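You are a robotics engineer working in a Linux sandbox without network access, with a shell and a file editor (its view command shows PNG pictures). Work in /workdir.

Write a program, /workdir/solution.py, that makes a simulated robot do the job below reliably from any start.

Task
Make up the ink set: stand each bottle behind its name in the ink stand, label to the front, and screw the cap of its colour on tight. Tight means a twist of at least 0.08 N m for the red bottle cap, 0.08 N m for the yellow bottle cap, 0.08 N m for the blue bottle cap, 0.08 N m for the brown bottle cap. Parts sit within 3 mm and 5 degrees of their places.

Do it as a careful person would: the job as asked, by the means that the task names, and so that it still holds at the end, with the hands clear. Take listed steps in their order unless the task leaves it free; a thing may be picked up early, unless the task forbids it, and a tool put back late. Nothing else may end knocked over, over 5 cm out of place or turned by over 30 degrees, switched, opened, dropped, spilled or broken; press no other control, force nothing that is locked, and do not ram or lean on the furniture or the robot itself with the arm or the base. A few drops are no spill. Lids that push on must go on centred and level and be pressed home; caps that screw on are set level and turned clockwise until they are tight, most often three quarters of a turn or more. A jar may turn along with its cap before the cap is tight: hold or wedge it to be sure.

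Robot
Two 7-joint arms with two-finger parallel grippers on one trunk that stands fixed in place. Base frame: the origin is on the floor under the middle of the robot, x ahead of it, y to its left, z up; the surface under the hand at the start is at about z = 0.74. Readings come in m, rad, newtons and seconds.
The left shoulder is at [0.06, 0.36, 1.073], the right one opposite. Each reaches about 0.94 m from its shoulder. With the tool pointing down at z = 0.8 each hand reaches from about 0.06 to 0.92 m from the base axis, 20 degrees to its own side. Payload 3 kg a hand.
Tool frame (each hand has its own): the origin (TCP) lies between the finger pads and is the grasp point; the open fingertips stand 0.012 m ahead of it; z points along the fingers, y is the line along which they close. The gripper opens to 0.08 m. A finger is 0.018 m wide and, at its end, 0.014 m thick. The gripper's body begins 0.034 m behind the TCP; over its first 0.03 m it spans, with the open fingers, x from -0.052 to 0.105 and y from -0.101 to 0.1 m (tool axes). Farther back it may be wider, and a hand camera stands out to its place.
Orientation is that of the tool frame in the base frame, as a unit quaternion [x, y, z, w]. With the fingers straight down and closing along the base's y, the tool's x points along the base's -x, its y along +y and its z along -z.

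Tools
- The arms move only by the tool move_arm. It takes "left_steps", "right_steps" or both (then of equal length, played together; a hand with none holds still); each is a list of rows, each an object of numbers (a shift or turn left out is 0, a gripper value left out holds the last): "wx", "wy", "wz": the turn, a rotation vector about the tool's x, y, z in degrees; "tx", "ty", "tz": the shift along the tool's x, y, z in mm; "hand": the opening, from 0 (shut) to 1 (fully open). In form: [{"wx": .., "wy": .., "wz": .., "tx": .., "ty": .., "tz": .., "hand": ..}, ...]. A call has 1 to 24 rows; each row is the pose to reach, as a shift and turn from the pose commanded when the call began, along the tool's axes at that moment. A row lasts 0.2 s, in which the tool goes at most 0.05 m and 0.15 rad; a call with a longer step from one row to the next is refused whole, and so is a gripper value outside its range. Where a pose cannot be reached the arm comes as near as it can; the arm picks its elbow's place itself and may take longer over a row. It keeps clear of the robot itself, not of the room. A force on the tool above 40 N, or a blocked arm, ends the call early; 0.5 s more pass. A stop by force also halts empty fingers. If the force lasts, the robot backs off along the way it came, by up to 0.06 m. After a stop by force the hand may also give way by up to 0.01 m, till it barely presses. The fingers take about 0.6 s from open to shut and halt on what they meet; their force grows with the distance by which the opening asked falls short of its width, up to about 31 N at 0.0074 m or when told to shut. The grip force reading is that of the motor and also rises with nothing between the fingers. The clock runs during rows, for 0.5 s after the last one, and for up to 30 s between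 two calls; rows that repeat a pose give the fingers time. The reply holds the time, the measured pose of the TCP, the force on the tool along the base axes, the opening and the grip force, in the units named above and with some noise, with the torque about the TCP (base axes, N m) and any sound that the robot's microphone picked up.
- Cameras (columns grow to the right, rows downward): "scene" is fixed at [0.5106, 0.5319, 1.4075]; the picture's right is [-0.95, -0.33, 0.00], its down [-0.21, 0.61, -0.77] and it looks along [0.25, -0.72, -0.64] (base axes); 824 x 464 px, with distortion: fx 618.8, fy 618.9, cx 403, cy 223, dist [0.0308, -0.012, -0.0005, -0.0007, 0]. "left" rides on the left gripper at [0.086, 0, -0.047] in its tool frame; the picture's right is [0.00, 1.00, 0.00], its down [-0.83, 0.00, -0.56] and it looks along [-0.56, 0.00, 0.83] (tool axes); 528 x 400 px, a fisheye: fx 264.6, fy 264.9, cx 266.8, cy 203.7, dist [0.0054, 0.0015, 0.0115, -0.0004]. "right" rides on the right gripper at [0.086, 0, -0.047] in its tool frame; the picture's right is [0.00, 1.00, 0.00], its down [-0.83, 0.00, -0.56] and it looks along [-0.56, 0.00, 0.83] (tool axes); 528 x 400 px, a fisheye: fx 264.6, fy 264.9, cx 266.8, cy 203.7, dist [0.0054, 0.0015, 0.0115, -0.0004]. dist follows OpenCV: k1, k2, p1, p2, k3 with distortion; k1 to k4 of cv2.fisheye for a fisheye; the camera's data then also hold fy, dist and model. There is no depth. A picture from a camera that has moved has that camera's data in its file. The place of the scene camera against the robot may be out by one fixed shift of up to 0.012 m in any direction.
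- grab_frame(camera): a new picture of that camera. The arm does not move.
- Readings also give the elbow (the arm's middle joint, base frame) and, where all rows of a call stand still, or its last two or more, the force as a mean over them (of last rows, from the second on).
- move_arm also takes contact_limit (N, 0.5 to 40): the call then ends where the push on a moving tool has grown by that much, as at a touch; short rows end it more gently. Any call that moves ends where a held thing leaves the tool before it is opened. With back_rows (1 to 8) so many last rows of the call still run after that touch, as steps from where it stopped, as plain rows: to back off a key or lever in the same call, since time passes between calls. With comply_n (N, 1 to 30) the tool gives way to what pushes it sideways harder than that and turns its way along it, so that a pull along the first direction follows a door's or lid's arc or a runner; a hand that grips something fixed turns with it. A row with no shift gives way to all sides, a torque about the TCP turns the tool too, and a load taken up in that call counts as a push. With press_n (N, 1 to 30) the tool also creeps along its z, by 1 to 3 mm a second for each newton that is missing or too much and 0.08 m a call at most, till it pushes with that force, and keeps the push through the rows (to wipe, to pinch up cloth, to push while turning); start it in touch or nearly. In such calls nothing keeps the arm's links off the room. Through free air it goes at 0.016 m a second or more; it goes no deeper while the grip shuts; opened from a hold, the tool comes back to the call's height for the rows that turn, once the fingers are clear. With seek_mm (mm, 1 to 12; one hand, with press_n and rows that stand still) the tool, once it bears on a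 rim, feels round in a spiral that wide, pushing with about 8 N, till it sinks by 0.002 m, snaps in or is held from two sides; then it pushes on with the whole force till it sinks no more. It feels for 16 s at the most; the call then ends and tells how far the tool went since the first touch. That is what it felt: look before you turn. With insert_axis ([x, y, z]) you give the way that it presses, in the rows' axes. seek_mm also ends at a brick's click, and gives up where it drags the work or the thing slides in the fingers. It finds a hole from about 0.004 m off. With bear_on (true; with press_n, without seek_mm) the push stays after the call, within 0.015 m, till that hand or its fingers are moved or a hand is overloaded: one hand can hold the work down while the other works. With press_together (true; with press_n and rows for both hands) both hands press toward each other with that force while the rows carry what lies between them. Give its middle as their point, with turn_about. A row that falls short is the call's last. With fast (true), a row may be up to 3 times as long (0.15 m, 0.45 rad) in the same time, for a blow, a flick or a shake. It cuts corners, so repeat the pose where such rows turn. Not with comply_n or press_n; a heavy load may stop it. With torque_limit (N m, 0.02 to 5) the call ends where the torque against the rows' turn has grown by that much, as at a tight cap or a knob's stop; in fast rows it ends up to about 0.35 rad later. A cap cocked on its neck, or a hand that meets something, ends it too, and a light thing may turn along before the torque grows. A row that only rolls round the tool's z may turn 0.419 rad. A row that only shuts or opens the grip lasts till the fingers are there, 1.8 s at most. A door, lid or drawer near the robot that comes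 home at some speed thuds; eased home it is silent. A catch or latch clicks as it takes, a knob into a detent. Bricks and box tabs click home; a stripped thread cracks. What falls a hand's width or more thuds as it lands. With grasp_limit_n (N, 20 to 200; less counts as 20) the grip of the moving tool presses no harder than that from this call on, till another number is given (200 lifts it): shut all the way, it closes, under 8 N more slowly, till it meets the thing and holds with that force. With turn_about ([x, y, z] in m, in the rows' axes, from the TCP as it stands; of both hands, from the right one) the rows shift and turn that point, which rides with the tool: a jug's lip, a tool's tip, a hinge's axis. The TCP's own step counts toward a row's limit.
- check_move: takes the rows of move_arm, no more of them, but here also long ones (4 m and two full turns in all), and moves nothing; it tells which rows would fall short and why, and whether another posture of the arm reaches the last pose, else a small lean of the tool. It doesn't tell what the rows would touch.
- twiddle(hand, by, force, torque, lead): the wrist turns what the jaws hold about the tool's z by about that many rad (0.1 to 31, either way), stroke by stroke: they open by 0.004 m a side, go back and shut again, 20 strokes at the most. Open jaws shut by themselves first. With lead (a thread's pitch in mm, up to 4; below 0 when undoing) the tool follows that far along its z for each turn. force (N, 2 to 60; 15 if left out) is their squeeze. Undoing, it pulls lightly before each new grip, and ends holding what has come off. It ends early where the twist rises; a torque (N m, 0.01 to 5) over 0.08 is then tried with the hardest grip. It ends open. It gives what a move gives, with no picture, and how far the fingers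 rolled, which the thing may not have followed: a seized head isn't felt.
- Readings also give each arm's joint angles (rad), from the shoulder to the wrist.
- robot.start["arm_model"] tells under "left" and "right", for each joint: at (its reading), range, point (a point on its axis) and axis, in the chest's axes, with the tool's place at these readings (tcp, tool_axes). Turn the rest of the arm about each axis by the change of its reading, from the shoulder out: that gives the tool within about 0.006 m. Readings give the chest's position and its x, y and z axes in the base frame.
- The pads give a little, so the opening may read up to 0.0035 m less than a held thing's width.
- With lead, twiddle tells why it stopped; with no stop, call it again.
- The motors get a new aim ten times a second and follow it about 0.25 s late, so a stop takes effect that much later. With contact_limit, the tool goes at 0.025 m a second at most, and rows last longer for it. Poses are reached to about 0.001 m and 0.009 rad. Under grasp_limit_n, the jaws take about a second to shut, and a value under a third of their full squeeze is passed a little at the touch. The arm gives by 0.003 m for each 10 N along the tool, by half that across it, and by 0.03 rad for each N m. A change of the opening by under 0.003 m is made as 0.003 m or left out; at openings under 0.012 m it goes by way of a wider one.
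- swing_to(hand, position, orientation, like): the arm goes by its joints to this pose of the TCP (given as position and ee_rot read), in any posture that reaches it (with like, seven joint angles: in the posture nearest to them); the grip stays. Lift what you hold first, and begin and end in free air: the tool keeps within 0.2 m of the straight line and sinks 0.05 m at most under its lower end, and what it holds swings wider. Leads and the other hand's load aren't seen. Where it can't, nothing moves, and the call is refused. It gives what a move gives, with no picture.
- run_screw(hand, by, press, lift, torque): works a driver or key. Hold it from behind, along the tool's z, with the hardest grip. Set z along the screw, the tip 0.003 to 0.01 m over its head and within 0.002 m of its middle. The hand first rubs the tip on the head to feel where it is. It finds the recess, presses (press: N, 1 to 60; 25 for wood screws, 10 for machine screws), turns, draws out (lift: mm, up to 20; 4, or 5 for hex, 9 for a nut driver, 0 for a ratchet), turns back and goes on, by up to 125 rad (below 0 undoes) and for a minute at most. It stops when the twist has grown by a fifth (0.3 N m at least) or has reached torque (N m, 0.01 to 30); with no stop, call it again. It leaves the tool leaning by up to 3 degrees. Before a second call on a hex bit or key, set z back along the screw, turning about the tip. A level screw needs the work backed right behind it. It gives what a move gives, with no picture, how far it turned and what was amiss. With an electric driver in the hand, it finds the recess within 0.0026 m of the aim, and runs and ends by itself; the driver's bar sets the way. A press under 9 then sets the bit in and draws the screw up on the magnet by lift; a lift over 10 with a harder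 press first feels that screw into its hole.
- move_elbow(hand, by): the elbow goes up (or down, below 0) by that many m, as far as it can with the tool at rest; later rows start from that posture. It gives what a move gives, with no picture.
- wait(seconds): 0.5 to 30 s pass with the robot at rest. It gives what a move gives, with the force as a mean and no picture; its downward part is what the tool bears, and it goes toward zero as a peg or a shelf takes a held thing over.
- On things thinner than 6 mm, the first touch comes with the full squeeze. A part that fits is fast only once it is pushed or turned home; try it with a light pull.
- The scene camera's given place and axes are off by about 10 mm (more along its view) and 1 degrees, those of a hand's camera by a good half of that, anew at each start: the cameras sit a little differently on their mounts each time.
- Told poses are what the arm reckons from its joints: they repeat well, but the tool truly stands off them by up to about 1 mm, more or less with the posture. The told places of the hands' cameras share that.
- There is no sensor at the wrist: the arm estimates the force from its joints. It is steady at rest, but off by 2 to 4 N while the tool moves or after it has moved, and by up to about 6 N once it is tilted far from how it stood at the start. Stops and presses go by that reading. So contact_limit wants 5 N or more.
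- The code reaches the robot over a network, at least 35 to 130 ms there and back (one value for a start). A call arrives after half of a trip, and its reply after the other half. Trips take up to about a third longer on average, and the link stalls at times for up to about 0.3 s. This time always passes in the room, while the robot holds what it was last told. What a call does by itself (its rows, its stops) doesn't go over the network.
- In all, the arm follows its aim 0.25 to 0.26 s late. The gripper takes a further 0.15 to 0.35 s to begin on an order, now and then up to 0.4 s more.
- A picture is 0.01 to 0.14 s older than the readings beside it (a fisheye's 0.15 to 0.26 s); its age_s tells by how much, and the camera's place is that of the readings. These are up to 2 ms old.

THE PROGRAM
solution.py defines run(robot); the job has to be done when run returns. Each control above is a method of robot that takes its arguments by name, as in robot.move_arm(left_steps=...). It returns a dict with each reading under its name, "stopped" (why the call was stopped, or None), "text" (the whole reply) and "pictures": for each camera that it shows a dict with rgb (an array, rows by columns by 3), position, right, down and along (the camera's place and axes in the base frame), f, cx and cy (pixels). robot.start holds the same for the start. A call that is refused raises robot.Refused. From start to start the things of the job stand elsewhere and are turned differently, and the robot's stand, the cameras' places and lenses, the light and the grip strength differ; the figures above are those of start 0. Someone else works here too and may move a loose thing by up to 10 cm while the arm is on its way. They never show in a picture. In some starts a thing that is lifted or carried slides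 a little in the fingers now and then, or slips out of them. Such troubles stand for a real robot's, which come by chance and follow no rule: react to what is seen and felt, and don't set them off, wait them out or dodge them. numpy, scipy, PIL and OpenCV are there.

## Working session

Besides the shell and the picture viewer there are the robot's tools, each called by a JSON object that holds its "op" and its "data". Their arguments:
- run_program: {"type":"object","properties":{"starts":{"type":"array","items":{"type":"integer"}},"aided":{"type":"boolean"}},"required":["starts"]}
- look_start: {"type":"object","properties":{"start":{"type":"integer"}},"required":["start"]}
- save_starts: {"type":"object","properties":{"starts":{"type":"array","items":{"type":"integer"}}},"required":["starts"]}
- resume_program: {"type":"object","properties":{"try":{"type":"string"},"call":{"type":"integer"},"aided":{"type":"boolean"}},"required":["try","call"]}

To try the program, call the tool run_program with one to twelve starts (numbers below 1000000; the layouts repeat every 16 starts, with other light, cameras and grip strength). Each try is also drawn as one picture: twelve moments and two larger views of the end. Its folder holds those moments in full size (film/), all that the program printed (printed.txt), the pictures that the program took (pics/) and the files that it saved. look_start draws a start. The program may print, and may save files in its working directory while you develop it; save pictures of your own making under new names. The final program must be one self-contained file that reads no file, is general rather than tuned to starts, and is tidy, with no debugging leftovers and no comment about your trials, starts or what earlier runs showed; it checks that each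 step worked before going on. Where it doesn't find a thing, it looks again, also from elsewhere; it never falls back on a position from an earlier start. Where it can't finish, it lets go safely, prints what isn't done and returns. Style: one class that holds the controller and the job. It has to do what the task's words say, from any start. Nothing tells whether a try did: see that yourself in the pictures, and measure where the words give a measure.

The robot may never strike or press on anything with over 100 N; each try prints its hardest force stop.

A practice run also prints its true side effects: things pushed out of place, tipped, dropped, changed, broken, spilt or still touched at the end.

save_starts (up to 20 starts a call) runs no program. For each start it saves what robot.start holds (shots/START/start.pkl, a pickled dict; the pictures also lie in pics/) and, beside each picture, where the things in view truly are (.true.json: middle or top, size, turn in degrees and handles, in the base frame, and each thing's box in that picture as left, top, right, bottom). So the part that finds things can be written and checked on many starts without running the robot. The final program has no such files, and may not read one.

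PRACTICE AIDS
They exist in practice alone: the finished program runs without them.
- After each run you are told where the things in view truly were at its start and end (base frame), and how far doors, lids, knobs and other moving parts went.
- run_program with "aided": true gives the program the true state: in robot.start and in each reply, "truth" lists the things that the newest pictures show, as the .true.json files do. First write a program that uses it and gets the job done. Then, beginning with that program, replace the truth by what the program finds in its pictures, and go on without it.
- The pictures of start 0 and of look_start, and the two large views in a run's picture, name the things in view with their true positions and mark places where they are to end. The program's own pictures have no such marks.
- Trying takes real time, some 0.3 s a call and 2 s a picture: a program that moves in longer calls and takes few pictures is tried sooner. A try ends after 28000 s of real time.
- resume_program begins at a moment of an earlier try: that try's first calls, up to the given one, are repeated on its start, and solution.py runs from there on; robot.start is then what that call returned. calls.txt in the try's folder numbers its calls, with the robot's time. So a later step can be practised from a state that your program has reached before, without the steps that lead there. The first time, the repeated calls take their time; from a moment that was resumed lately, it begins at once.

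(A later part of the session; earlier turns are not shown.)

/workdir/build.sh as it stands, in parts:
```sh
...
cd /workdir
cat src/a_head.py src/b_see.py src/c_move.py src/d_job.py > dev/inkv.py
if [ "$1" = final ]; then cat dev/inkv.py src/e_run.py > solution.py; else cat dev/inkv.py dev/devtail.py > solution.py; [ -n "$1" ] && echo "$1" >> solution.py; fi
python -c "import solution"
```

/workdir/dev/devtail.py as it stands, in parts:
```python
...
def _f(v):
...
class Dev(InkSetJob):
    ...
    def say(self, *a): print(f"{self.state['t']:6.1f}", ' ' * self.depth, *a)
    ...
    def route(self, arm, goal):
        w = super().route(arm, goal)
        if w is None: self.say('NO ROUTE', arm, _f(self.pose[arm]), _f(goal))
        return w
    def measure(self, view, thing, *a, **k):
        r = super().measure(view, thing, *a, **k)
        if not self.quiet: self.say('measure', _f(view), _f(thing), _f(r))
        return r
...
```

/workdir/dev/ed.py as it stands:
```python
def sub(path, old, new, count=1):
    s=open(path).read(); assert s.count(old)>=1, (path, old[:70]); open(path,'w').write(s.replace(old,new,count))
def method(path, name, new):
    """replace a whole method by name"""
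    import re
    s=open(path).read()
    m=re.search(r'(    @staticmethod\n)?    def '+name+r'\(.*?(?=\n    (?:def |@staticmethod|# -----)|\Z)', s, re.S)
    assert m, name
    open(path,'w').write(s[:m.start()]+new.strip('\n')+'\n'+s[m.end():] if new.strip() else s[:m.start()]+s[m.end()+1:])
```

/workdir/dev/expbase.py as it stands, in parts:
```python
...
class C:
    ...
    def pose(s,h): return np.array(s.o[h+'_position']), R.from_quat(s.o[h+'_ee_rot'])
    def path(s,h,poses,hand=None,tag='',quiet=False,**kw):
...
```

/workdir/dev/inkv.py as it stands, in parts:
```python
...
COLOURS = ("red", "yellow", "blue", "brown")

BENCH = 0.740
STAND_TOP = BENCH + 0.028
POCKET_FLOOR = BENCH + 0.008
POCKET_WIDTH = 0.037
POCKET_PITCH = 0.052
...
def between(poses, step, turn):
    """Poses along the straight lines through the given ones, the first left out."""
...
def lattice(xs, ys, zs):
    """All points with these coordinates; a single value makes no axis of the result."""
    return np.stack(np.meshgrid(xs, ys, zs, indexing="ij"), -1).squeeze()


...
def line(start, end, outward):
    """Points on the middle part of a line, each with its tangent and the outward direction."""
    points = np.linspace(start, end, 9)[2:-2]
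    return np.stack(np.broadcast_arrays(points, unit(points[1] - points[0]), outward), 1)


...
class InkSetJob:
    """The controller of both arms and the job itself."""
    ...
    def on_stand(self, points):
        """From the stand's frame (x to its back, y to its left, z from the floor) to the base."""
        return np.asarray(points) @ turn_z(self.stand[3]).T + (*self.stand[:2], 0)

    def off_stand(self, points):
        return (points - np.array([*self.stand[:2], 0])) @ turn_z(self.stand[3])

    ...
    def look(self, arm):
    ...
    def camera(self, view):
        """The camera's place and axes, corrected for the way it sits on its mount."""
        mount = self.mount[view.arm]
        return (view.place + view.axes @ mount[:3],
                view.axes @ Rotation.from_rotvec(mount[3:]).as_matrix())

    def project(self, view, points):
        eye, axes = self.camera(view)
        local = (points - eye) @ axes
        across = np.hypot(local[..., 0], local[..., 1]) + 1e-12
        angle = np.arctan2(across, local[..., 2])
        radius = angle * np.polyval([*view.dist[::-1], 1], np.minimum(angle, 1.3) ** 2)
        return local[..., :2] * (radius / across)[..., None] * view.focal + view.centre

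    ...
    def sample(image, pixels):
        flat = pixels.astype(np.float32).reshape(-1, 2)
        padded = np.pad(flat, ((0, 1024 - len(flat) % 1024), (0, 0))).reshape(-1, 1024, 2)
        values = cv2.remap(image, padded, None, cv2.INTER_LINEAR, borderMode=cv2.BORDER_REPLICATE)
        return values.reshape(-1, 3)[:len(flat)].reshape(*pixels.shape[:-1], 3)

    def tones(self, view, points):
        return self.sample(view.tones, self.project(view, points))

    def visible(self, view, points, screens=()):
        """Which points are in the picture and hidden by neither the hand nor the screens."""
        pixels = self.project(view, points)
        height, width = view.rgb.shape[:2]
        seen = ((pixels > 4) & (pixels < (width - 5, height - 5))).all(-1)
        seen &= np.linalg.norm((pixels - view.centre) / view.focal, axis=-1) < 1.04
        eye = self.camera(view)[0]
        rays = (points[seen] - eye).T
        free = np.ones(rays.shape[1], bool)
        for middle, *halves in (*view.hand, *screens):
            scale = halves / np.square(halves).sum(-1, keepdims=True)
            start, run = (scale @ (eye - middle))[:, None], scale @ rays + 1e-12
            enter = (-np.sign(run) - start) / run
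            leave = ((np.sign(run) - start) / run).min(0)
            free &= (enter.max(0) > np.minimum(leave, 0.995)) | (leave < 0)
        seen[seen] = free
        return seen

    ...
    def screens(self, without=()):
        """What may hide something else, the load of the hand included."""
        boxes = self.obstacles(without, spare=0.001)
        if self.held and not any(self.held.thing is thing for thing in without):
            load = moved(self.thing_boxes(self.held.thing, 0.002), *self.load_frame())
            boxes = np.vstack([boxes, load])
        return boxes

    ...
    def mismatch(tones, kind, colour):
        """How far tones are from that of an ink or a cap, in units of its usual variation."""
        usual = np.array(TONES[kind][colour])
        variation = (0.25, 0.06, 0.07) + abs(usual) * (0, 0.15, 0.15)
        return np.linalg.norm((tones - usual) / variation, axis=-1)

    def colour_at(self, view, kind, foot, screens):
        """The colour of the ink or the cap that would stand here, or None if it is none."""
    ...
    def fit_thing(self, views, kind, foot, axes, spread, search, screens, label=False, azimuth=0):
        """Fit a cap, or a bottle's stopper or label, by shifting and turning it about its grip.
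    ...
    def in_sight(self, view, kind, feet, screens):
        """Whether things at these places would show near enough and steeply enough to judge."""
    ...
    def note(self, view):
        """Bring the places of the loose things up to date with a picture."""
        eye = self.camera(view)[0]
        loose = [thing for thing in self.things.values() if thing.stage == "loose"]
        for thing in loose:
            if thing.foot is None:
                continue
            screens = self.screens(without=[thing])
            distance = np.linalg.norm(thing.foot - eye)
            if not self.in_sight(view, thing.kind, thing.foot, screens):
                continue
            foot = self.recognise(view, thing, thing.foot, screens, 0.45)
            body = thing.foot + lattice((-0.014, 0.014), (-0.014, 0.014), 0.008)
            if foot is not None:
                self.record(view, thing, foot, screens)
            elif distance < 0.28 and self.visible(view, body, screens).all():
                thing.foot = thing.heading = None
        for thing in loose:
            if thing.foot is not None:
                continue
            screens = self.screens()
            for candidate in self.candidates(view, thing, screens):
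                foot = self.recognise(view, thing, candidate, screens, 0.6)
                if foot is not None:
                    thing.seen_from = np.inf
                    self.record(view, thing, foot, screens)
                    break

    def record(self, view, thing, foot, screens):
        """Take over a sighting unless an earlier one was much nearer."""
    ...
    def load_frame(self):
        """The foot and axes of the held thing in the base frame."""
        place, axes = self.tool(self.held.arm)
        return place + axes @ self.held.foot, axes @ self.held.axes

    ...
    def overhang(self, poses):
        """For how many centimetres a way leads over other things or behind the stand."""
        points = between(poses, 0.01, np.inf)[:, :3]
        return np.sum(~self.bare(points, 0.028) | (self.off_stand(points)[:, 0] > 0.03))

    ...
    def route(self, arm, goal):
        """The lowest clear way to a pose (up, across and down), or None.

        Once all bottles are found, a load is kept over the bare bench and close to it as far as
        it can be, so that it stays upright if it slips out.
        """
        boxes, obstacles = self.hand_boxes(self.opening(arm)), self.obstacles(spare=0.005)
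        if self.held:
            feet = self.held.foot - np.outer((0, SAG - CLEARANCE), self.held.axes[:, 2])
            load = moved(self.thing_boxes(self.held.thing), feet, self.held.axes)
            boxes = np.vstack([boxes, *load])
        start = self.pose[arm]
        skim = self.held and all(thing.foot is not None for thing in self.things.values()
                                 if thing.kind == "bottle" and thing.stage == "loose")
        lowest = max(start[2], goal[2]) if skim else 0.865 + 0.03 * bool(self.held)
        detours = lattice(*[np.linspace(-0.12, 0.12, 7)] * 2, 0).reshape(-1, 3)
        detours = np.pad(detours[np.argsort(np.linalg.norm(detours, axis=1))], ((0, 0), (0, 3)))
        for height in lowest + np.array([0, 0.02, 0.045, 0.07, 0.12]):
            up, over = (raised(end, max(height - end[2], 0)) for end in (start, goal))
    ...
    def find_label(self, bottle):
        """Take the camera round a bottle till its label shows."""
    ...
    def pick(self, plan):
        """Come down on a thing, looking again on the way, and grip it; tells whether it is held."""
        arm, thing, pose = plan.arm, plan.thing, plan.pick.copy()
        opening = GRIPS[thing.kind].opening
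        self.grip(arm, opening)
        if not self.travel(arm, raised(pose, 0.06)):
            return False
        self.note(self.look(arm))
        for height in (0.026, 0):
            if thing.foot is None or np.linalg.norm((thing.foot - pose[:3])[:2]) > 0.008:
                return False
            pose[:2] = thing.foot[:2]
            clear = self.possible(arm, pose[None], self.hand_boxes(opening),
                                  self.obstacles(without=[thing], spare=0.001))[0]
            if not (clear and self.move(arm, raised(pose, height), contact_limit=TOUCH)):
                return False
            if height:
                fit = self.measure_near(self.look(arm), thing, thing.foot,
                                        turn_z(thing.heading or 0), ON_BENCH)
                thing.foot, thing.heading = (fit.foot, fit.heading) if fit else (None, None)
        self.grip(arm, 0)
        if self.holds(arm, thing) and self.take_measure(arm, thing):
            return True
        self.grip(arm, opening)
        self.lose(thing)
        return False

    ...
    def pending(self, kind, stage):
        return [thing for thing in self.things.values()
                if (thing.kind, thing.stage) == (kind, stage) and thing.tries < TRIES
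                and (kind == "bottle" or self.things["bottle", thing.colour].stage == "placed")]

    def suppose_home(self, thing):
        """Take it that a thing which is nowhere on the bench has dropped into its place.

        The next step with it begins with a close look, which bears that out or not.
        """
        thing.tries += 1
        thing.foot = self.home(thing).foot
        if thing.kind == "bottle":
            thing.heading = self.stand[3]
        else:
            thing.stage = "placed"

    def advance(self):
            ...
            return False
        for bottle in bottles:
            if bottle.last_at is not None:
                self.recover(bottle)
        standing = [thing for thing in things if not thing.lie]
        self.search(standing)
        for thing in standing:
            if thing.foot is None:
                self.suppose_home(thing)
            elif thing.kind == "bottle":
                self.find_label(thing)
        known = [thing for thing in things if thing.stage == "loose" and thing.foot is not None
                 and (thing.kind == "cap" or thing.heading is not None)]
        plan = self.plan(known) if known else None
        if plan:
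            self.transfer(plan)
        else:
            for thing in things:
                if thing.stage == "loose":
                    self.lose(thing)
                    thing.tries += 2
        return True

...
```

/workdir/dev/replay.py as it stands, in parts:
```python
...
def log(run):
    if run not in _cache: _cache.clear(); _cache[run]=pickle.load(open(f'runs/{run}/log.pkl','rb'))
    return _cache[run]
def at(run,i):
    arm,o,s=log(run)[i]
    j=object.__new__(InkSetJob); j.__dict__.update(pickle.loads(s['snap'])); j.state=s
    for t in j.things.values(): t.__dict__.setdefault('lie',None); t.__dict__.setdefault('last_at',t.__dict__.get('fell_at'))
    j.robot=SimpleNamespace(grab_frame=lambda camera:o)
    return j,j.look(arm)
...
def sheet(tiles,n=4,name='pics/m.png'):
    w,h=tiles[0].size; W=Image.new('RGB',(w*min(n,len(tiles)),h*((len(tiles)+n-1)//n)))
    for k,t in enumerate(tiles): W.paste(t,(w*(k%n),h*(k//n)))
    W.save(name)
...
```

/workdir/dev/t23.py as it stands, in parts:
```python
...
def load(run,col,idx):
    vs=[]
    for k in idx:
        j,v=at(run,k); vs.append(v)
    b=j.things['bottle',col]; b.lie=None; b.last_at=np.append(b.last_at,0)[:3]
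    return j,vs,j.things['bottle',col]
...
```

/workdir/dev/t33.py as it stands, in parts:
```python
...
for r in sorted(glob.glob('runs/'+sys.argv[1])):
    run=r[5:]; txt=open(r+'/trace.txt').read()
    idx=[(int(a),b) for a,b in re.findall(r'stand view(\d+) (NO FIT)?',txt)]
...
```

View /tmp/m.png

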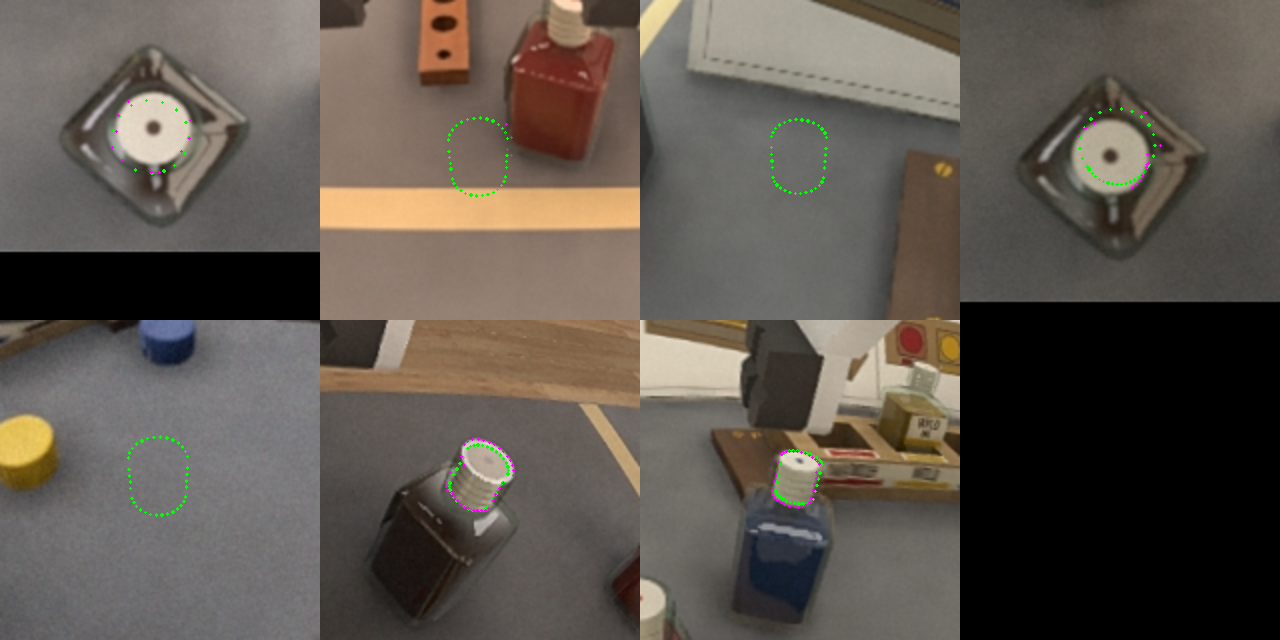

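```bash
cd /workdir && nproc && cat > /tmp/r3.py <<'E'
import sys,glob,os; sys.path.insert(0,'dev')
os.environ['OMP_NUM_THREADS']='1'
from replay import *
from multiprocessing import Pool
def one(run):
    out=[]
    for i in range(10,len(log(run))):
        s=pickle.loads(log(run)[i][2]['snap'])
        if not any(t.kind=='bottle' and t.stage=='loose' for t in s['things'].values()): break
        j,v=at(run,i)
        for c in COLOURS:
            th=j.things['bottle',c]
            if th.stage!='loose' or th.foot is None: continue
            sc=j.screens(without=[th])
            if not j.in_sight(v,'bottle',th.foot,sc): continue
            across=np.linspace(-0.009,0.009,6)
            inside=th.foot+lattice(across,across,np.linspace(0.008,0.042,6))
            t=j.tones(v,inside[j.visible(v,inside,sc)]); n=len(t)
            if n<120: continue
            t=t[np.argsort(t[:,0]-0.6*np.hypot(t[:,1],t[:,2]))[:n//3]].mean(0)
            fit=j.fit_thing([v],'bottle',th.foot,np.eye(3),(0.003,0.003,0,0,0,0),0.004,sc)
            ray=j.camera(v)[0]-th.foot; d=np.linalg.norm(ray)
            out.append((run,i,c,t,fit.count,fit.share,d,ray[2]/d,np.linalg.norm(fit.foot-th.foot)))
    return out
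if __name__=='__main__':
    runs=[os.path.basename(r) for r in sorted(glob.glob('runs/03[3679]_*')) if os.path.exists(r+'/log.pkl')]
    with Pool(4) as p: R=sum(p.map(one,runs),[])
    pickle.dump(R,open('/tmp/tones.pkl','wb'))
    for c in COLOURS:
        S=[r for r in R if r[2]==c and r[5]>0.8]
        T=np.array([r[3] for r in S]); m=InkSetJob.mismatch(T,'bottle',c)
        print(c,len(S),'pct 1,10,50,90,99'); print(np.percentile(T,[1,10,50,90,99],axis=0).T); print('miss',np.percentile(m,[50,90,99,100]),(m>3).sum())
    print('low share'); 
    for r in R:
        m=InkSetJob.mismatch(r[3],'bottle',r[2])
        if r[5]<0.6 or m>2.7: print(r[0],r[1],r[2],r[3],round(m,1),r[4],round(r[5],2),round(r[6],2),round(r[7],2),round(r[8]*1000,1))
E
time python /tmp/r3.py
```

```text
2
red 150 pct 1,10,50,90,99
[[-1.06 -0.91 -0.8  -0.67 -0.57]
 [ 0.49  0.58  0.69  0.79  0.89]
 [ 0.08  0.12  0.15  0.17  0.21]]
miss [0.62 1.15 1.63 1.71] 0
yellow 146 pct 1,10,50,90,99
[[-0.68 -0.59 -0.46 -0.37 -0.26]
 [ 0.12  0.17  0.18  0.2   0.21]
 [ 0.63  0.81  0.94  1.04  1.16]]
miss [0.52 1.03 1.86 2.21] 0
blue 177 pct 1,10,50,90,99
[[-1.06 -0.92 -0.75 -0.6  -0.32]
 [-0.24 -0.18 -0.13 -0.08 -0.01]
 [-0.34 -0.28 -0.24 -0.17 -0.05]]
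miss [0.64 1.36 2.97 3.24] 1
brown 127 pct 1,10,50,90,99
[[-1.38 -1.14 -0.91 -0.77 -0.36]
 [ 0.05  0.15  0.19  0.22  0.28]
 [ 0.13  0.17  0.21  0.25  0.33]]
miss [0.69 1.33 3.21 3.77] 2
low share
033_start340 11 brown [-1.    0.15  0.19] 0.3 20 0.56 0.28 0.6 1.8
033_start340 24 yellow [0.02 0.04 0.19] 4.3 5 0.14 0.27 0.63 0.7
033_start341 13 yellow [-0.07  0.    0.01] 5.1 1 0.03 0.15 0.83 1.1
033_start342 14 brown [-1.1   0.22  0.21] 0.8 21 0.58 0.24 0.69 0.7
033_start342 15 brown [-1.18  0.11  0.27] 1.1 18 0.5 0.21 0.8 0.9
033_start342 17 yellow [-0.48  0.18  0.86] 0.1 18 0.5 0.14 0.81 0.4
033_start342 26 brown [-0.85  0.18  0.19] 0.7 21 0.58 0.17 0.82 0.5
033_start344 16 blue [-1.18 -0.3  -0.38] 3.0 29 0.81 0.27 0.63 0.7
033_start344 18 yellow [-0.51  0.19  0.89] 0.1 20 0.56 0.14 0.8 1.1
033_start345 10 brown [-0.2   0.03  0.08] 3.8 36 1.0 0.18 1.0 1.9
033_start345 22 blue [-0.65 -0.1  -0.23] 0.7 19 0.53 0.17 0.83 1.4
033_start345 26 red [-0.76  0.67  0.16] 0.4 21 0.58 0.2 0.86 1.5
033_start345 27 red [-0.82  0.64  0.26] 1.4 17 0.47 0.17 0.8 1.3
033_start346 31 brown [-0.93  0.16  0.19] 0.4 21 0.58 0.14 0.82 1.0
033_start347 10 red [-0.07  0.01  0.02] 5.1 2 0.06 0.19 0.91 1.1
033_start347 17 blue [-0.84 -0.06 -0.15] 1.2 20 0.56 0.23 0.77 0.6
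033_start347 18 yellow [-0.49  0.18  0.74] 0.7 16 0.44 0.16 0.88 0.8
033_start348 23 blue [-0.81 -0.12 -0.2 ] 0.3 18 0.5 0.14 0.79 0.9
033_start349 16 brown [-1.2   0.13  0.32] 1.4 16 0.44 0.25 0.64 1.5
033_start349 33 red [-0.83  0.6   0.1 ] 0.5 19 0.53 0.15 0.78 1.1
033_start350 18 blue [-0.66 -0.12 -0.23] 0.6 20 0.56 0.16 0.81 0.5
033_start350 29 brown [-0.9   0.22  0.26] 1.0 12 0.33 0.15 0.81 0.6
033_start351 13 yellow [-0.6   0.16  0.85] 0.5 21 0.58 0.2 0.89 1.4
033_start351 14 yellow [-0.49  0.15  0.84] 0.4 20 0.56 0.2 0.9 0.3
033_start351 15 yellow [-0.55  0.16  0.76] 0.7 18 0.5 0.17 0.85 0.2
036_start368 29 yellow [-0.47  0.18  0.82] 0.3 20 0.56 0.15 0.87 0.7
036_start368 32 yellow [-0.05  0.01  0.  ] 5.1 4 0.11 0.18 0.87 2.7
036_start368 42 brown [-1.    0.16  0.16] 0.5 20 0.56 0.13 0.81 0.8
036_start369 16 brown [0.16 0.01 0.  ] 5.4 0 0.0 0.2 0.86 0.0
036_start371 13 blue [-0.31 -0.05 -0.02] 3.0 33 0.92 0.18 0.97 0.4
036_start371 20 brown [-0.88  0.22  0.25] 1.0 16 0.44 0.16 0.77 0.6
036_start372 11 brown [-1.19  0.16  0.22] 0.8 19 0.53 0.28 0.61 2.3
036_start372 29 brown [-0.87  0.23  0.25] 1.1 19 0.53 0.14 0.8 1.3
036_start373 14 yellow [-0.52  0.19  0.91] 0.2 20 0.56 0.14 0.8 0.1
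036_start373 18 blue [-0.8  -0.09 -0.22] 0.5 21 0.58 0.16 0.82 0.6
036_start374 15 brown [-1.23  0.13  0.24] 1.0 18 0.5 0.22 0.8 0.3
036_start374 17 yellow [-0.6   0.17  0.75] 0.7 16 0.44 0.14 0.81 1.1
036_start376 11 blue [-1.12 -0.3  -0.39] 3.0 26 0.72 0.25 0.69 1.5
036_start376 13 blue [-0.23  0.01  0.01] 3.7 7 0.19 0.19 0.9 2.2
036_start376 19 yellow [-0.51  0.19  0.86] 0.1 19 0.53 0.14 0.81 1.4
036_start377 10 brown [-0.24  0.04  0.12] 3.5 36 1.0 0.18 1.0 2.7
036_start377 18 yellow [-0.51  0.2   0.98] 0.5 19 0.53 0.15 0.8 0.7
036_start377 22 blue [-0.68 -0.08 -0.22] 0.8 16 0.44 0.15 0.8 3.3
036_start377 26 red [-0.83  0.69  0.21] 1.0 21 0.58 0.2 0.85 0.7
036_start378 19 blue [-0.66 -0.1  -0.21] 0.7 19 0.53 0.17 0.86 0.8
036_start378 31 brown [-0.92  0.23  0.26] 1.0 20 0.56 0.14 0.81 0.5
036_start380 31 blue [-0.74 -0.13 -0.22] 0.3 18 0.5 0.13 0.82 0.6
037_start379 10 red [-0.02  0.02  0.03] 5.2 0 0.0 0.19 0.89 0.0
037_start379 12 brown [-1.16  0.11  0.25] 1.0 18 0.5 0.26 0.65 0.6
037_start379 13 brown [-1.19  0.16  0.14] 1.0 21 0.58 0.22 0.79 0.8
037_start381 13 yellow [-0.   -0.   -0.01] 5.2 0 0.0 0.19 0.9 0.0
037_start382 10 brown [0.04 0.   0.01] 5.0 0 0.0 0.2 0.9 0.2
037_start382 24 red [-0.87  0.69  0.16] 0.5 13 0.36 0.15 0.77 0.8
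037_start382 29 brown [-1.    0.22  0.26] 0.9 15 0.42 0.15 0.82 0.6
037_start383 13 yellow [-0.52  0.17  0.82] 0.3 21 0.58 0.2 0.89 0.5
037_start383 14 yellow [-0.52  0.17  0.79] 0.5 19 0.53 0.2 0.9 0.3
037_start384 16 red [-0.99  0.72  0.2 ] 1.2 20 0.56 0.26 0.63 1.4
037_start384 27 yellow [-0.51  0.17  0.68] 1.0 19 0.53 0.16 0.86 0.2
037_start384 31 yellow [-0.47  0.19  0.91] 0.2 21 0.58 0.16 0.78 0.8
037_start387 13 blue [-0.32 -0.04 -0.03] 2.9 30 0.83 0.18 0.96 0.5
037_start387 20 brown [-0.84  0.23  0.24] 1.1 16 0.44 0.15 0.76 0.6
037_start390 15 brown [-1.22  0.21  0.14] 1.3 15 0.42 0.22 0.79 0.3
037_start390 17 yellow [-0.54  0.2   0.85] 0.3 21 0.58 0.14 0.81 0.2
037_start396 28 blue [-0.73 -0.08 -0.18] 0.8 19 0.53 0.14 0.81 0.7
037_start412 27 brown [-1.01  0.21  0.24] 0.7 21 0.58 0.2 0.68 0.9
037_start412 28 blue [-0.77 -0.11 -0.21] 0.4 21 0.58 0.14 0.81 1.1
039_start452 24 blue [-1.1  -0.33 -0.4 ] 3.2 36 1.0 0.23 0.67 1.6
real	0m27.528s
user	0m34.392s
sys	0m2.309s
```

```bash
cd /workdir && grep -B5 -A6 "PICK = False" runs/039_start452/trace.txt | cut -c1-190; echo; grep -c "PICK = False" runs/03[367]_*/trace.txt | grep -v ":0"; grep -B3 "PICK = False" runs/03[367]_*/trace.txt | cut -c6-200 | sed 's/\/trace.txt//' | head -70
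```

```text
 532.2    measure_best view59 brown cap fit([779.4  52.  804.7] h0.0 tilt[-0.  0.] n38 0.76)
 532.2   CAP_LIFT left brown cap = 0.0002 
 532.2  SCREW brown cap = None 
 532.2  PLAN (red cap,blue cap) = plan(red cap left home [619.6 -59.6 754.  -40.    0.    0. ] -> [780.5 208.  825.  -10.5   0.    0. ]) cpu 0.2
 536.6   NOTE view60 red cap [619.6 -59.6 740. ] -> [ 618.5 -120.9  740. ] None
 536.6  PICK = False 
 538.0  PLAN (red cap,blue cap) = plan(red cap left home [ 618.5 -120.9  754.   -40.     0.     0. ] -> [780.5 208.  825.  -10.5   0.    0. ]) cpu 0.2
 540.9   NOTE view61 red cap [ 618.5 -120.9  740. ] -> [ 618.  -145.2  740. ] None
 540.9  PICK = False 
 542.3  PLAN (red cap,blue cap) = plan(red cap left home [ 618.  -145.2  754.   -40.     0.     0. ] -> [780.5 208.  825.  -10.5   0.    0. ]) cpu 0.2
 547.6   measure view63 red cap fit([ 618.4 -145.3  739.7] h0.0 tilt[ 0. -0.] n36 0.72)
 550.8   measure view64 red cap fit([ 618.3 -145.9  739.7] h0.0 tilt[ 0. -0.] n35 0.83)
 550.8  PICK = True 
 563.3  measure view65 red cap fit([781.  207.6 829.2] h0.0 tilt[-0.1 -0.5] n36 0.86)
 563.3  measure view65 red cap fit([781.3 207.6 829.1] h0.0 tilt[-0.6 -0.4] n36 0.86)

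runs/033_start341/trace.txt:1
runs/033_start342/trace.txt:2
runs/033_start345/trace.txt:1
runs/036_start368/trace.txt:1
runs/036_start369/trace.txt:1
runs/036_start372/trace.txt:1
runs/036_start380/trace.txt:1
runs/037_start381/trace.txt:1
runs/037_start383/trace.txt:1
runs/037_start384/trace.txt:1
runs/037_start412/trace.txt:1
033_start341-  81.0  PLAN (red bottle,yellow bottle,blue bottle,brown bottle) = plan(yellow bottle left home [ 641.1   18.6  808.5 -179.4    0.     0. ] -> [779.9  56.5 816.5   0.    0.
033_start341-  91.4   measure view13 yellow bottle None
033_start341-  91.4   measure_best view13 yellow bottle None
033_start341:  91.4  PICK = False 

033_start342- 725.7  SCREW brown cap = None 
033_start342- 725.7  PLAN (red cap) = plan(red cap right home [ 727.7 -161.6  755.1  -40.     8.     0. ] -> [728.7 107.8 826.1  39.8   8.    0. ]) cpu 0.1
033_start342- 737.8   NOTE view58 red cap [ 727.7 -161.6  740. ] -> [ 681.6 -156.8  740. ] None
033_start342: 737.8  PICK = False 
033_start342- 739.2  PLAN (red cap) = plan(red cap right home [ 681.6 -156.8  755.1   20.     8.     0. ] -> [728.7 107.8 826.1  39.8   8.    0. ]) cpu 0.1
033_start342- 743.2   NOTE view59 red cap [ 681.6 -156.8  740. ] -> [ 631.8 -150.8  740. ] None
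033_start342: 743.2  PICK = False 

033_start345- 413.7  SCREW yellow cap = None 
033_start345- 413.7  PLAN (red cap,blue cap,brown cap) = plan(brown cap right home [ 570.2 -108.   754.    30.     0.     0. ] -> [729.  -97.8 825.   19.7   0.    0. ]) cpu 0.3
033_start345- 418.0   NOTE view46 brown cap [ 570.2 -108.   740. ] -> [ 572.5 -200.3  740. ] None
033_start345: 418.0  PICK = False 

036_start368- 214.5  RECOVER brown bottle = None 
036_start368- 214.5  PLAN (yellow bottle,brown bottle) = plan(yellow bottle right home [729.8 -11.4 810.4  30.1  15.    0. ] -> [829.6 -45.1 818.4  30.1  15.    0. ]) cpu 0.1
036_start368- 226.9   NOTE view32 yellow bottle [729.8 -11.4 740. ] -> [705.6  79.6 740. ] None
036_start368: 226.9  PICK = False 

036_start369-  96.8  RECOVER brown bottle = None 
036_start369-  96.8  PLAN (red bottle,yellow bottle,blue bottle,brown bottle) = plan(brown bottle right home [711.5 108.6 809.6  12.4   8.    0. ] -> [ 730.1 -148.   817.6   -0.2    8. 
036_start369- 110.1   NOTE view16 brown bottle [711.5 108.6 740. ] -> None None
036_start369: 110.1  PICK = False 

036_start372- 631.8  SCREW red cap = None 
036_start372- 631.8  PLAN (blue cap) = plan(blue cap right spot [ 755.6 -115.8  754.    20.     0.     0. ] -> [680.   -8.2 754.   29.8   0.    0. ]) cpu 0.7
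036_start372- 643.0   NOTE view59 blue cap [ 755.6 -115.8  740. ] -> [704.6 -93.6 740. ] None
036_start372: 643.0  PICK = False 

036_start380- 494.9   CAP_LIFT left blue cap = 0.0008 
036_start380- 494.9  SCREW blue cap = None 
036_start380- 494.9  PLAN (red cap,yellow cap,brown cap) = plan(brown cap right home [ 808.7  -89.8  756.8  -20.    27.  -180. ] -> [ 879.7  -48.3  827.8   29.8   27.  -180. ]) cpu 0.1
036_start380: 511.4  PICK = False 

037_start381-  83.1  LOOK_FROM left [733.7 271.6 865.   -7.5   0.    0. ] = view12 
037_start381-  83.1  PLAN (red bottle,yellow bottle,blue bottle,brown bottle) = plan(yellow bottle left home [549.6  35.  808.5 -32.1   0.    0. ] -> [730.4 106.  816.5   0.2   0.    0.
037_start381-  88.2   NOTE view13 yellow bottle [549.6  35.  740. ] -> None None
037_start381:  88.2  PICK = False 

037_start383- 474.1  SCREW red cap = None 
037_start383- 474.1  PLAN (blue cap,brown cap) = plan(blue cap right home [715.5 -89.4 755.1  10.    8.    0. ] -> [781.3   4.3 826.1  30.1   8.    0. ]) cpu 0.2
037_start383- 485.4   NOTE view50 blue cap [715.5 -89.4 740. ] -> [665.1 -65.8 740. ] None
037_start383: 485.4  PICK = False 

037_start384- 621.1   CAP_LIFT right yellow cap = 0.0001 
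037_start384- 621.1  SCREW yellow cap = None 
037_start384- 621.1  PLAN (red cap,blue cap) = plan(blue cap right home [ 779.8 -229.8  755.1   30.     8.     0. ] -> [829.  -95.2 826.1  18.9   8.    0. ]) cpu 0.1
037_start384: 625.5  PICK = False 

037_start412- 482.2   CAP_LIFT left blue cap = -0.0004 
037_start412- 482.2  SCREW blue cap = None 
037_start412- 482.2  PLAN (red cap,yellow cap,brown cap) = plan(brown cap right home [ 807.5  -89.1  756.8  -20.    27.  -180. ] -> [ 879.4  -48.3  827.8   29.9   27.  -180. ]) cpu 0.1
037_start412: 499.2  PICK = False 
```

```bash
cd /workdir && sed -n '/107.7/,+14p' runs/037_start390/trace.txt | cut -c1-170; cat dev/ed.py; grep -n "def recognise" src/*; grep -n "def advance\|def find_label\|def pick\|def pending" src/*
```

```text
 107.7   NOTE view15 brown bottle [617.7 151.  740. ] -> None None
 107.7   NOTE view15 brown cap None -> [ 630.5 -157.9  740. ] None
 110.2   measure view16 yellow bottle fit([629.6  61.8 740. ] h176.2 tilt[-0. -0.] n44 1.00)
 113.5   measure view17 yellow bottle fit([629.9  61.8 740.1] h176.3 tilt[ 0. -0.] n44 1.00)
 113.5  PICK = True 
 122.8  measure view18 yellow bottle fit([730.6  56.3 783.5] h0.6 tilt[0.2 0.1] n44 1.00)
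 122.8  measure view18 yellow bottle fit([731.   56.2 783.6] h0.5 tilt[-0.2  0.2] n44 1.00)
 122.8  stand view18 [ 0.8  0.1 -0.5  0.4]
 128.6  LOWER [730.8  56.4 815.6   0.2  -0.1   0. ] = 0.0007 
 132.3  RELEASE placed 0.0370 = None 
 132.3   stand view19 [ 0.1 -0.2 -0.2 -0.4]
 132.3   measure view19 yellow bottle fit([730.9  55.7 748.1] h0.4 tilt[0. 0.] n44 1.00)
 132.3  CHECK_BOTTLE view19 yellow bottle = None 
 132.3  RECOVER red bottle = None 
 132.3  RECOVER blue bottle = None 
def sub(path, old, new, count=1):
    s=open(path).read(); assert s.count(old)>=1, (path, old[:70]); open(path,'w').write(s.replace(old,new,count))
def method(path, name, new):
    """replace a whole method by name"""
    import re
    s=open(path).read()
    m=re.search(r'(    @staticmethod\n)?    def '+name+r'\(.*?(?=\n    (?:def |@staticmethod|# -----)|\Z)', s, re.S)
    assert m, name
    open(path,'w').write(s[:m.start()]+new.strip('\n')+'\n'+s[m.end():] if new.strip() else s[:m.start()]+s[m.end()+1:])
src/b_see.py:377:    def recognise(self, view, thing, foot, screens, share):
src/d_job.py:77:    def find_label(self, bottle):
src/d_job.py:88:    def pick(self, plan):
src/d_job.py:429:    def pending(self, kind, stage):
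src/d_job.py:446:    def advance(self):
```

```bash
cd /workdir && python - <<'E'
import sys; sys.path.insert(0,'dev')
from ed import *
B,C,D='src/b_see.py','src/c_move.py','src/d_job.py'
method(B,'recognise','''
    def fit_upright(self, view, thing, foot, screens):
        return self.fit_thing([view], thing.kind, foot, np.eye(3), (0.003, 0.003, 0, 0, 0, 0),
                              0.004, screens)

    def recognise(self, view, thing, foot, screens, share):
        """The exact place of a thing if it stands at about this one, else None."""
        if self.colour_at(view, thing.kind, foot, screens) != thing.colour:
            return None
        fit = self.fit_upright(view, thing, foot, screens)
        return fit.foot if fit.count >= 14 and fit.share >= share else None

    def gone(self, view, thing, screens):
        """Whether a thing that is not recognised in its place has surely left it.

        Glare may hide a bottle's ink and shade its stopper, so either alone is no proof.
        """
        body = thing.foot + lattice((-0.014, 0.014), (-0.014, 0.014), 0.008)
        if (np.linalg.norm(thing.foot - self.camera(view)[0]) > 0.28
                or not self.visible(view, body, screens).all()):
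            return False
        colour = self.colour_at(view, thing.kind, thing.foot, screens)
        if thing.kind == "cap" or colour not in (thing.colour, None):
            return True
        return self.fit_upright(view, thing, thing.foot, screens).share < (0.3 if colour else 0.6)
''')
sub(B,'''        eye = self.camera(view)[0]
        loose = [thing''','''        loose = [thing''')
sub(B,'''            distance = np.linalg.norm(thing.foot - eye)
''','')
sub(B,'''            body = thing.foot + lattice((-0.014, 0.014), (-0.014, 0.014), 0.008)
            if foot is not None:
                self.record(view, thing, foot, screens)
            elif distance < 0.28 and self.visible(view, body, screens).all():
''','''            if foot is not None:
                self.record(view, thing, foot, screens)
            elif self.gone(view, thing, screens):
''')
sub(D,'''        self.note(self.look(arm))
        for height in (0.026, 0):
''','''        self.note(self.look(arm))
        if self.missing():
            return False
        for height in (0.026, 0):
''')
sub(D,'''    def suppose_home(self, thing):''','''    def missing(self):
        """The bottles that have gone astray; nothing is lifted while one might be in its way."""
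        return [bottle for bottle in self.pending("bottle", "loose")
                if bottle.foot is None and not bottle.lie]

    def suppose_home(self, thing):''')
sub(D,'''                self.suppose_home(thing)
            elif thing.kind == "bottle":
                self.find_label(thing)
''','''                self.suppose_home(thing)
        for bottle in bottles:
            self.find_label(bottle)
        if self.missing():
            self.missing()[0].tries += 1
            return True
''')
E
./build.sh && awk 'length>100' dev/inkv.py; sed -n '/def gone/,/def record/p' dev/inkv.py; sed -n '/def advance/,/def let_go/p' dev/inkv.py
cat > /tmp/r4.py <<'E'
import sys,glob,os; sys.path.insert(0,'dev')
from replay import *
R=pickle.load(open('/tmp/tones.pkl','rb'))
for r in R:
    m=InkSetJob.mismatch(r[3],'bottle',r[2])
    if r[5]<0.45 or m>2.95:
        j,v=at(r[0],r[1]); th=j.things['bottle',r[2]]; f=th.foot.copy(); j.note(v)
        print(r[0],r[1],r[2],round(m,1),round(r[5],2),'->', None if th.foot is None else np.round(np.linalg.norm(th.foot-f)*1000,1))
E
python /tmp/r4.py
```

```text
    def gone(self, view, thing, screens):
        """Whether a thing that is not recognised in its place has surely left it.

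        Glare may hide a bottle's ink and shade its stopper, so either alone is no proof.
        """
        body = thing.foot + lattice((-0.014, 0.014), (-0.014, 0.014), 0.008)
        if (np.linalg.norm(thing.foot - self.camera(view)[0]) > 0.28
                or not self.visible(view, body, screens).all()):
            return False
        colour = self.colour_at(view, thing.kind, thing.foot, screens)
        if thing.kind == "cap" or colour not in (thing.colour, None):
            return True
        return self.fit_upright(view, thing, thing.foot, screens).share < (0.3 if colour else 0.6)

    def note(self, view):
        """Bring the places of the loose things up to date with a picture."""
        loose = [thing for thing in self.things.values() if thing.stage == "loose"]
        for thing in loose:
            if thing.foot is None:
                continue
            screens = self.screens(without=[thing])
            if not self.in_sight(view, thing.kind, thing.foot, screens):
                continue
            foot = self.recognise(view, thing, thing.foot, screens, 0.45)
            if foot is not None:
                self.record(view, thing, foot, screens)
            elif self.gone(view, thing, screens):
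                thing.foot = thing.heading = None
        for thing in loose:
            if thing.foot is not None:
                continue
            screens = self.screens()
            for candidate in self.candidates(view, thing, screens):
                foot = self.recognise(view, thing, candidate, screens, 0.6)
                if foot is not None:
                    thing.seen_from = np.inf
                    self.record(view, thing, foot, screens)
                    break

    def record(self, view, thing, foot, screens):
    def advance(self):
        """Take the next step: bottles first, then cap after cap. Tells whether there was one."""
        bottles = self.pending("bottle", "loose")
        if not bottles and self.pending("cap", "placed"):
            self.screw(self.pending("cap", "placed")[0])
            return True
        things = bottles or self.pending("cap", "loose")
        if not things:
            return False
        for bottle in bottles:
            if bottle.last_at is not None:
                self.recover(bottle)
        standing = [thing for thing in things if not thing.lie]
        self.search(standing)
        for thing in standing:
            if thing.foot is None:
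                self.suppose_home(thing)
        for bottle in bottles:
            self.find_label(bottle)
        if self.missing():
            self.missing()[0].tries += 1
            return True
        known = [thing for thing in things if thing.stage == "loose" and thing.foot is not None
                 and (thing.kind == "cap" or thing.heading is not None)]
        plan = self.plan(known) if known else None
        if plan:
            self.transfer(plan)
        else:
            for thing in things:
                if thing.stage == "loose":
                    self.lose(thing)
                    thing.tries += 2
        return True

    def let_go(self):
033_start340 24 yellow 4.3 0.14 -> 59.6
033_start341 13 yellow 5.1 0.03 -> None
033_start344 16 blue 3.0 0.81 -> 0.0
033_start345 10 brown 3.8 1.0 -> 0.0
033_start347 10 red 5.1 0.06 -> None
033_start347 18 yellow 0.7 0.44 -> 0.0
033_start349 16 brown 1.4 0.44 -> 0.0
033_start350 29 brown 1.0 0.33 -> 0.0
036_start368 32 yellow 5.1 0.11 -> 94.1
036_start369 16 brown 5.4 0.0 -> None
036_start371 13 blue 3.0 0.92 -> 0.4
036_start371 20 brown 1.0 0.44 -> 0.0
036_start374 17 yellow 0.7 0.44 -> 0.0
036_start376 11 blue 3.0 0.72 -> 0.0
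036_start376 13 blue 3.7 0.19 -> 89.6
036_start377 10 brown 3.5 1.0 -> 0.0
036_start377 22 blue 0.8 0.44 -> 0.0
037_start379 10 red 5.2 0.0 -> 60.3
037_start381 13 yellow 5.2 0.0 -> None
037_start382 10 brown 5.0 0.0 -> 61.4
037_start382 24 red 0.5 0.36 -> 0.0
037_start382 29 brown 0.9 0.42 -> 0.0
037_start387 20 brown 1.1 0.44 -> 0.0
037_start390 15 brown 1.3 0.42 -> 0.0
039_start452 24 blue 3.2 1.0 -> 0.0
```

```bash
cd /workdir && cat > /tmp/r5.py <<'E'
import sys,glob,os; sys.path.insert(0,'dev')
from replay import *
tiles=[]
for run in ['037_start380','037_start381','037_start384','039_start452','037_start383','037_start390']:
    if not os.path.exists(f'runs/{run}/log.pkl'): continue
    j,_=at(run,12); _,v=at(run,0)
    area=j.on_stand(lattice(np.arange(0.1,-0.35,-0.002),np.arange(0.5,-0.5,-0.002),BENCH))
    im=Image.fromarray(j.sample(v.rgb,j.project(v,area)).astype(np.uint8)); d=ImageDraw.Draw(im)
    for x in (-0.2,-0.25): d.line([(0,(0.1-x)/0.002),(40,(0.1-x)/0.002)],fill=(255,0,0)); d.line([(230,(0.1-x)/0.002),(270,(0.1-x)/0.002)],fill=(255,0,0))
    d.text((2,2),run); tiles.append(im)
sheet(tiles,n=2,name='/tmp/m.png')
E
python /tmp/r5.py
```

```text
(no output)
```

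View /tmp/m.png

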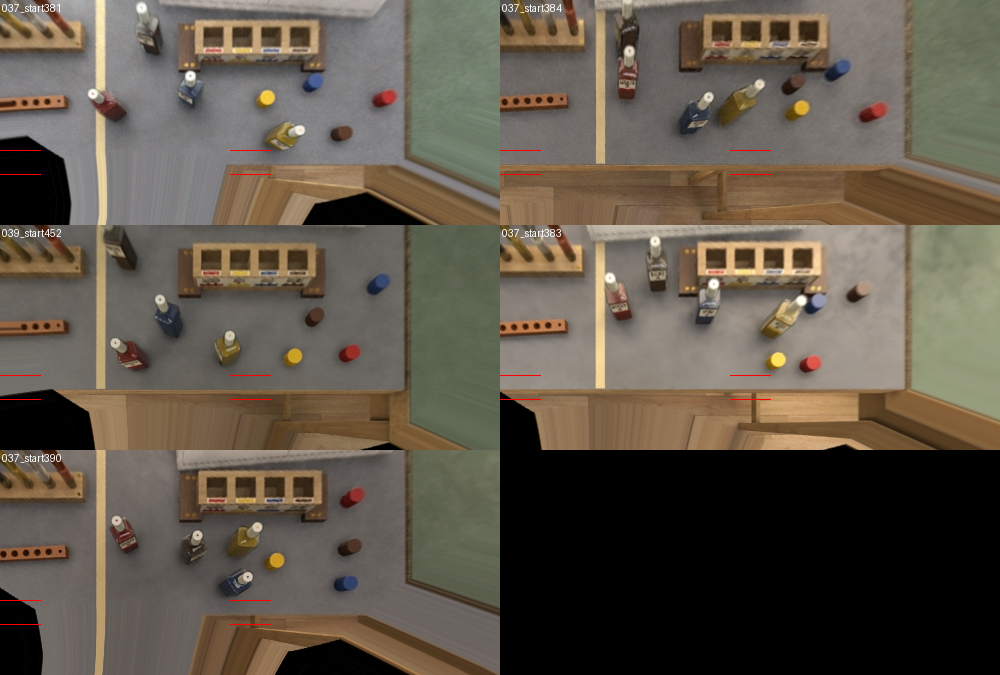

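```bash
cd /workdir && python - <<'E'
import sys; sys.path.insert(0,'dev')
from ed import *
A,B,C,D='src/a_head.py','src/b_see.py','src/c_move.py','src/d_job.py'
sub(C,'''            if self.held:
                middles = sorted(middles, key=lambda middle: self.overhang([up, middle, over]))
''','''            if self.held:
                middles = middles[self.off_stand(middles[:, :3])[:, 0] > BENCH_EDGE + 0.045]
                middles = sorted(middles, key=lambda middle: self.overhang([up, middle, over]))
''')
sub(A,'''BENCH = 0.740
''','''BENCH = 0.740
# The front edge of the bench, from the middle of the stand.
BENCH_EDGE = -0.23
''')
sub('dev/devtail.py','''        if w is None: self.say('NO ROUTE', arm, _f(self.pose[arm]), _f(goal))
''','''        if w is None: self.say('NO ROUTE', arm, _f(self.pose[arm]), _f(goal))
        elif self.held:
            P = between([self.pose[arm], *w], 0.005, 1000); up = P[:, 2] - self.pose[arm][2] + self.load_frame()[0][2] - BENCH
            self.say('CARRY', _f(self.held.thing), 'minx %.0f' % (self.off_stand(P[:, :3])[:, 0].min() * 1000), 'top %.0f' % (up.max() * 1000), 'len %d' % (len(P) * 5), 'high %d' % ((up > 0.05).sum() * 5), 'mid %d' % ((up > 0.022).sum() * 5))
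''')
E
./build.sh && awk 'length>100' dev/inkv.py; sed -n '/def route/,/def travel/p' dev/inkv.py
```

```text
    def route(self, arm, goal):
        """The lowest clear way to a pose (up, across and down), or None.

        Once all bottles are found, a load is kept over the bare bench and close to it as far as
        it can be, so that it stays upright if it slips out.
        """
        boxes, obstacles = self.hand_boxes(self.opening(arm)), self.obstacles(spare=0.005)
        if self.held:
            feet = self.held.foot - np.outer((0, SAG - CLEARANCE), self.held.axes[:, 2])
            load = moved(self.thing_boxes(self.held.thing), feet, self.held.axes)
            boxes = np.vstack([boxes, *load])
        start = self.pose[arm]
        skim = self.held and all(thing.foot is not None for thing in self.things.values()
                                 if thing.kind == "bottle" and thing.stage == "loose")
        lowest = max(start[2], goal[2]) if skim else 0.865 + 0.03 * bool(self.held)
        detours = lattice(*[np.linspace(-0.12, 0.12, 7)] * 2, 0).reshape(-1, 3)
        detours = np.pad(detours[np.argsort(np.linalg.norm(detours, axis=1))], ((0, 0), (0, 3)))
        for height in lowest + np.array([0, 0.02, 0.045, 0.07, 0.12]):
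            up, over = (raised(end, max(height - end[2], 0)) for end in (start, goal))
            if not self.possible(arm, np.array([up, over]), boxes, obstacles).all():
                continue
            middles = (up + over) / 2 + detours
            middles = middles[self.possible(arm, middles, boxes, obstacles)]
            if self.held:
                middles = middles[self.off_stand(middles[:, :3])[:, 0] > BENCH_EDGE + 0.045]
                middles = sorted(middles, key=lambda middle: self.overhang([up, middle, over]))
            for middle in middles:
                way = up, middle, over
                if self.possible(arm, between(way, 0.012, 5), boxes, obstacles).all():
                    return *(self.keep_low(arm, way, boxes, obstacles) if skim else way), goal
        return None

    def travel(self, arm, goal):
```

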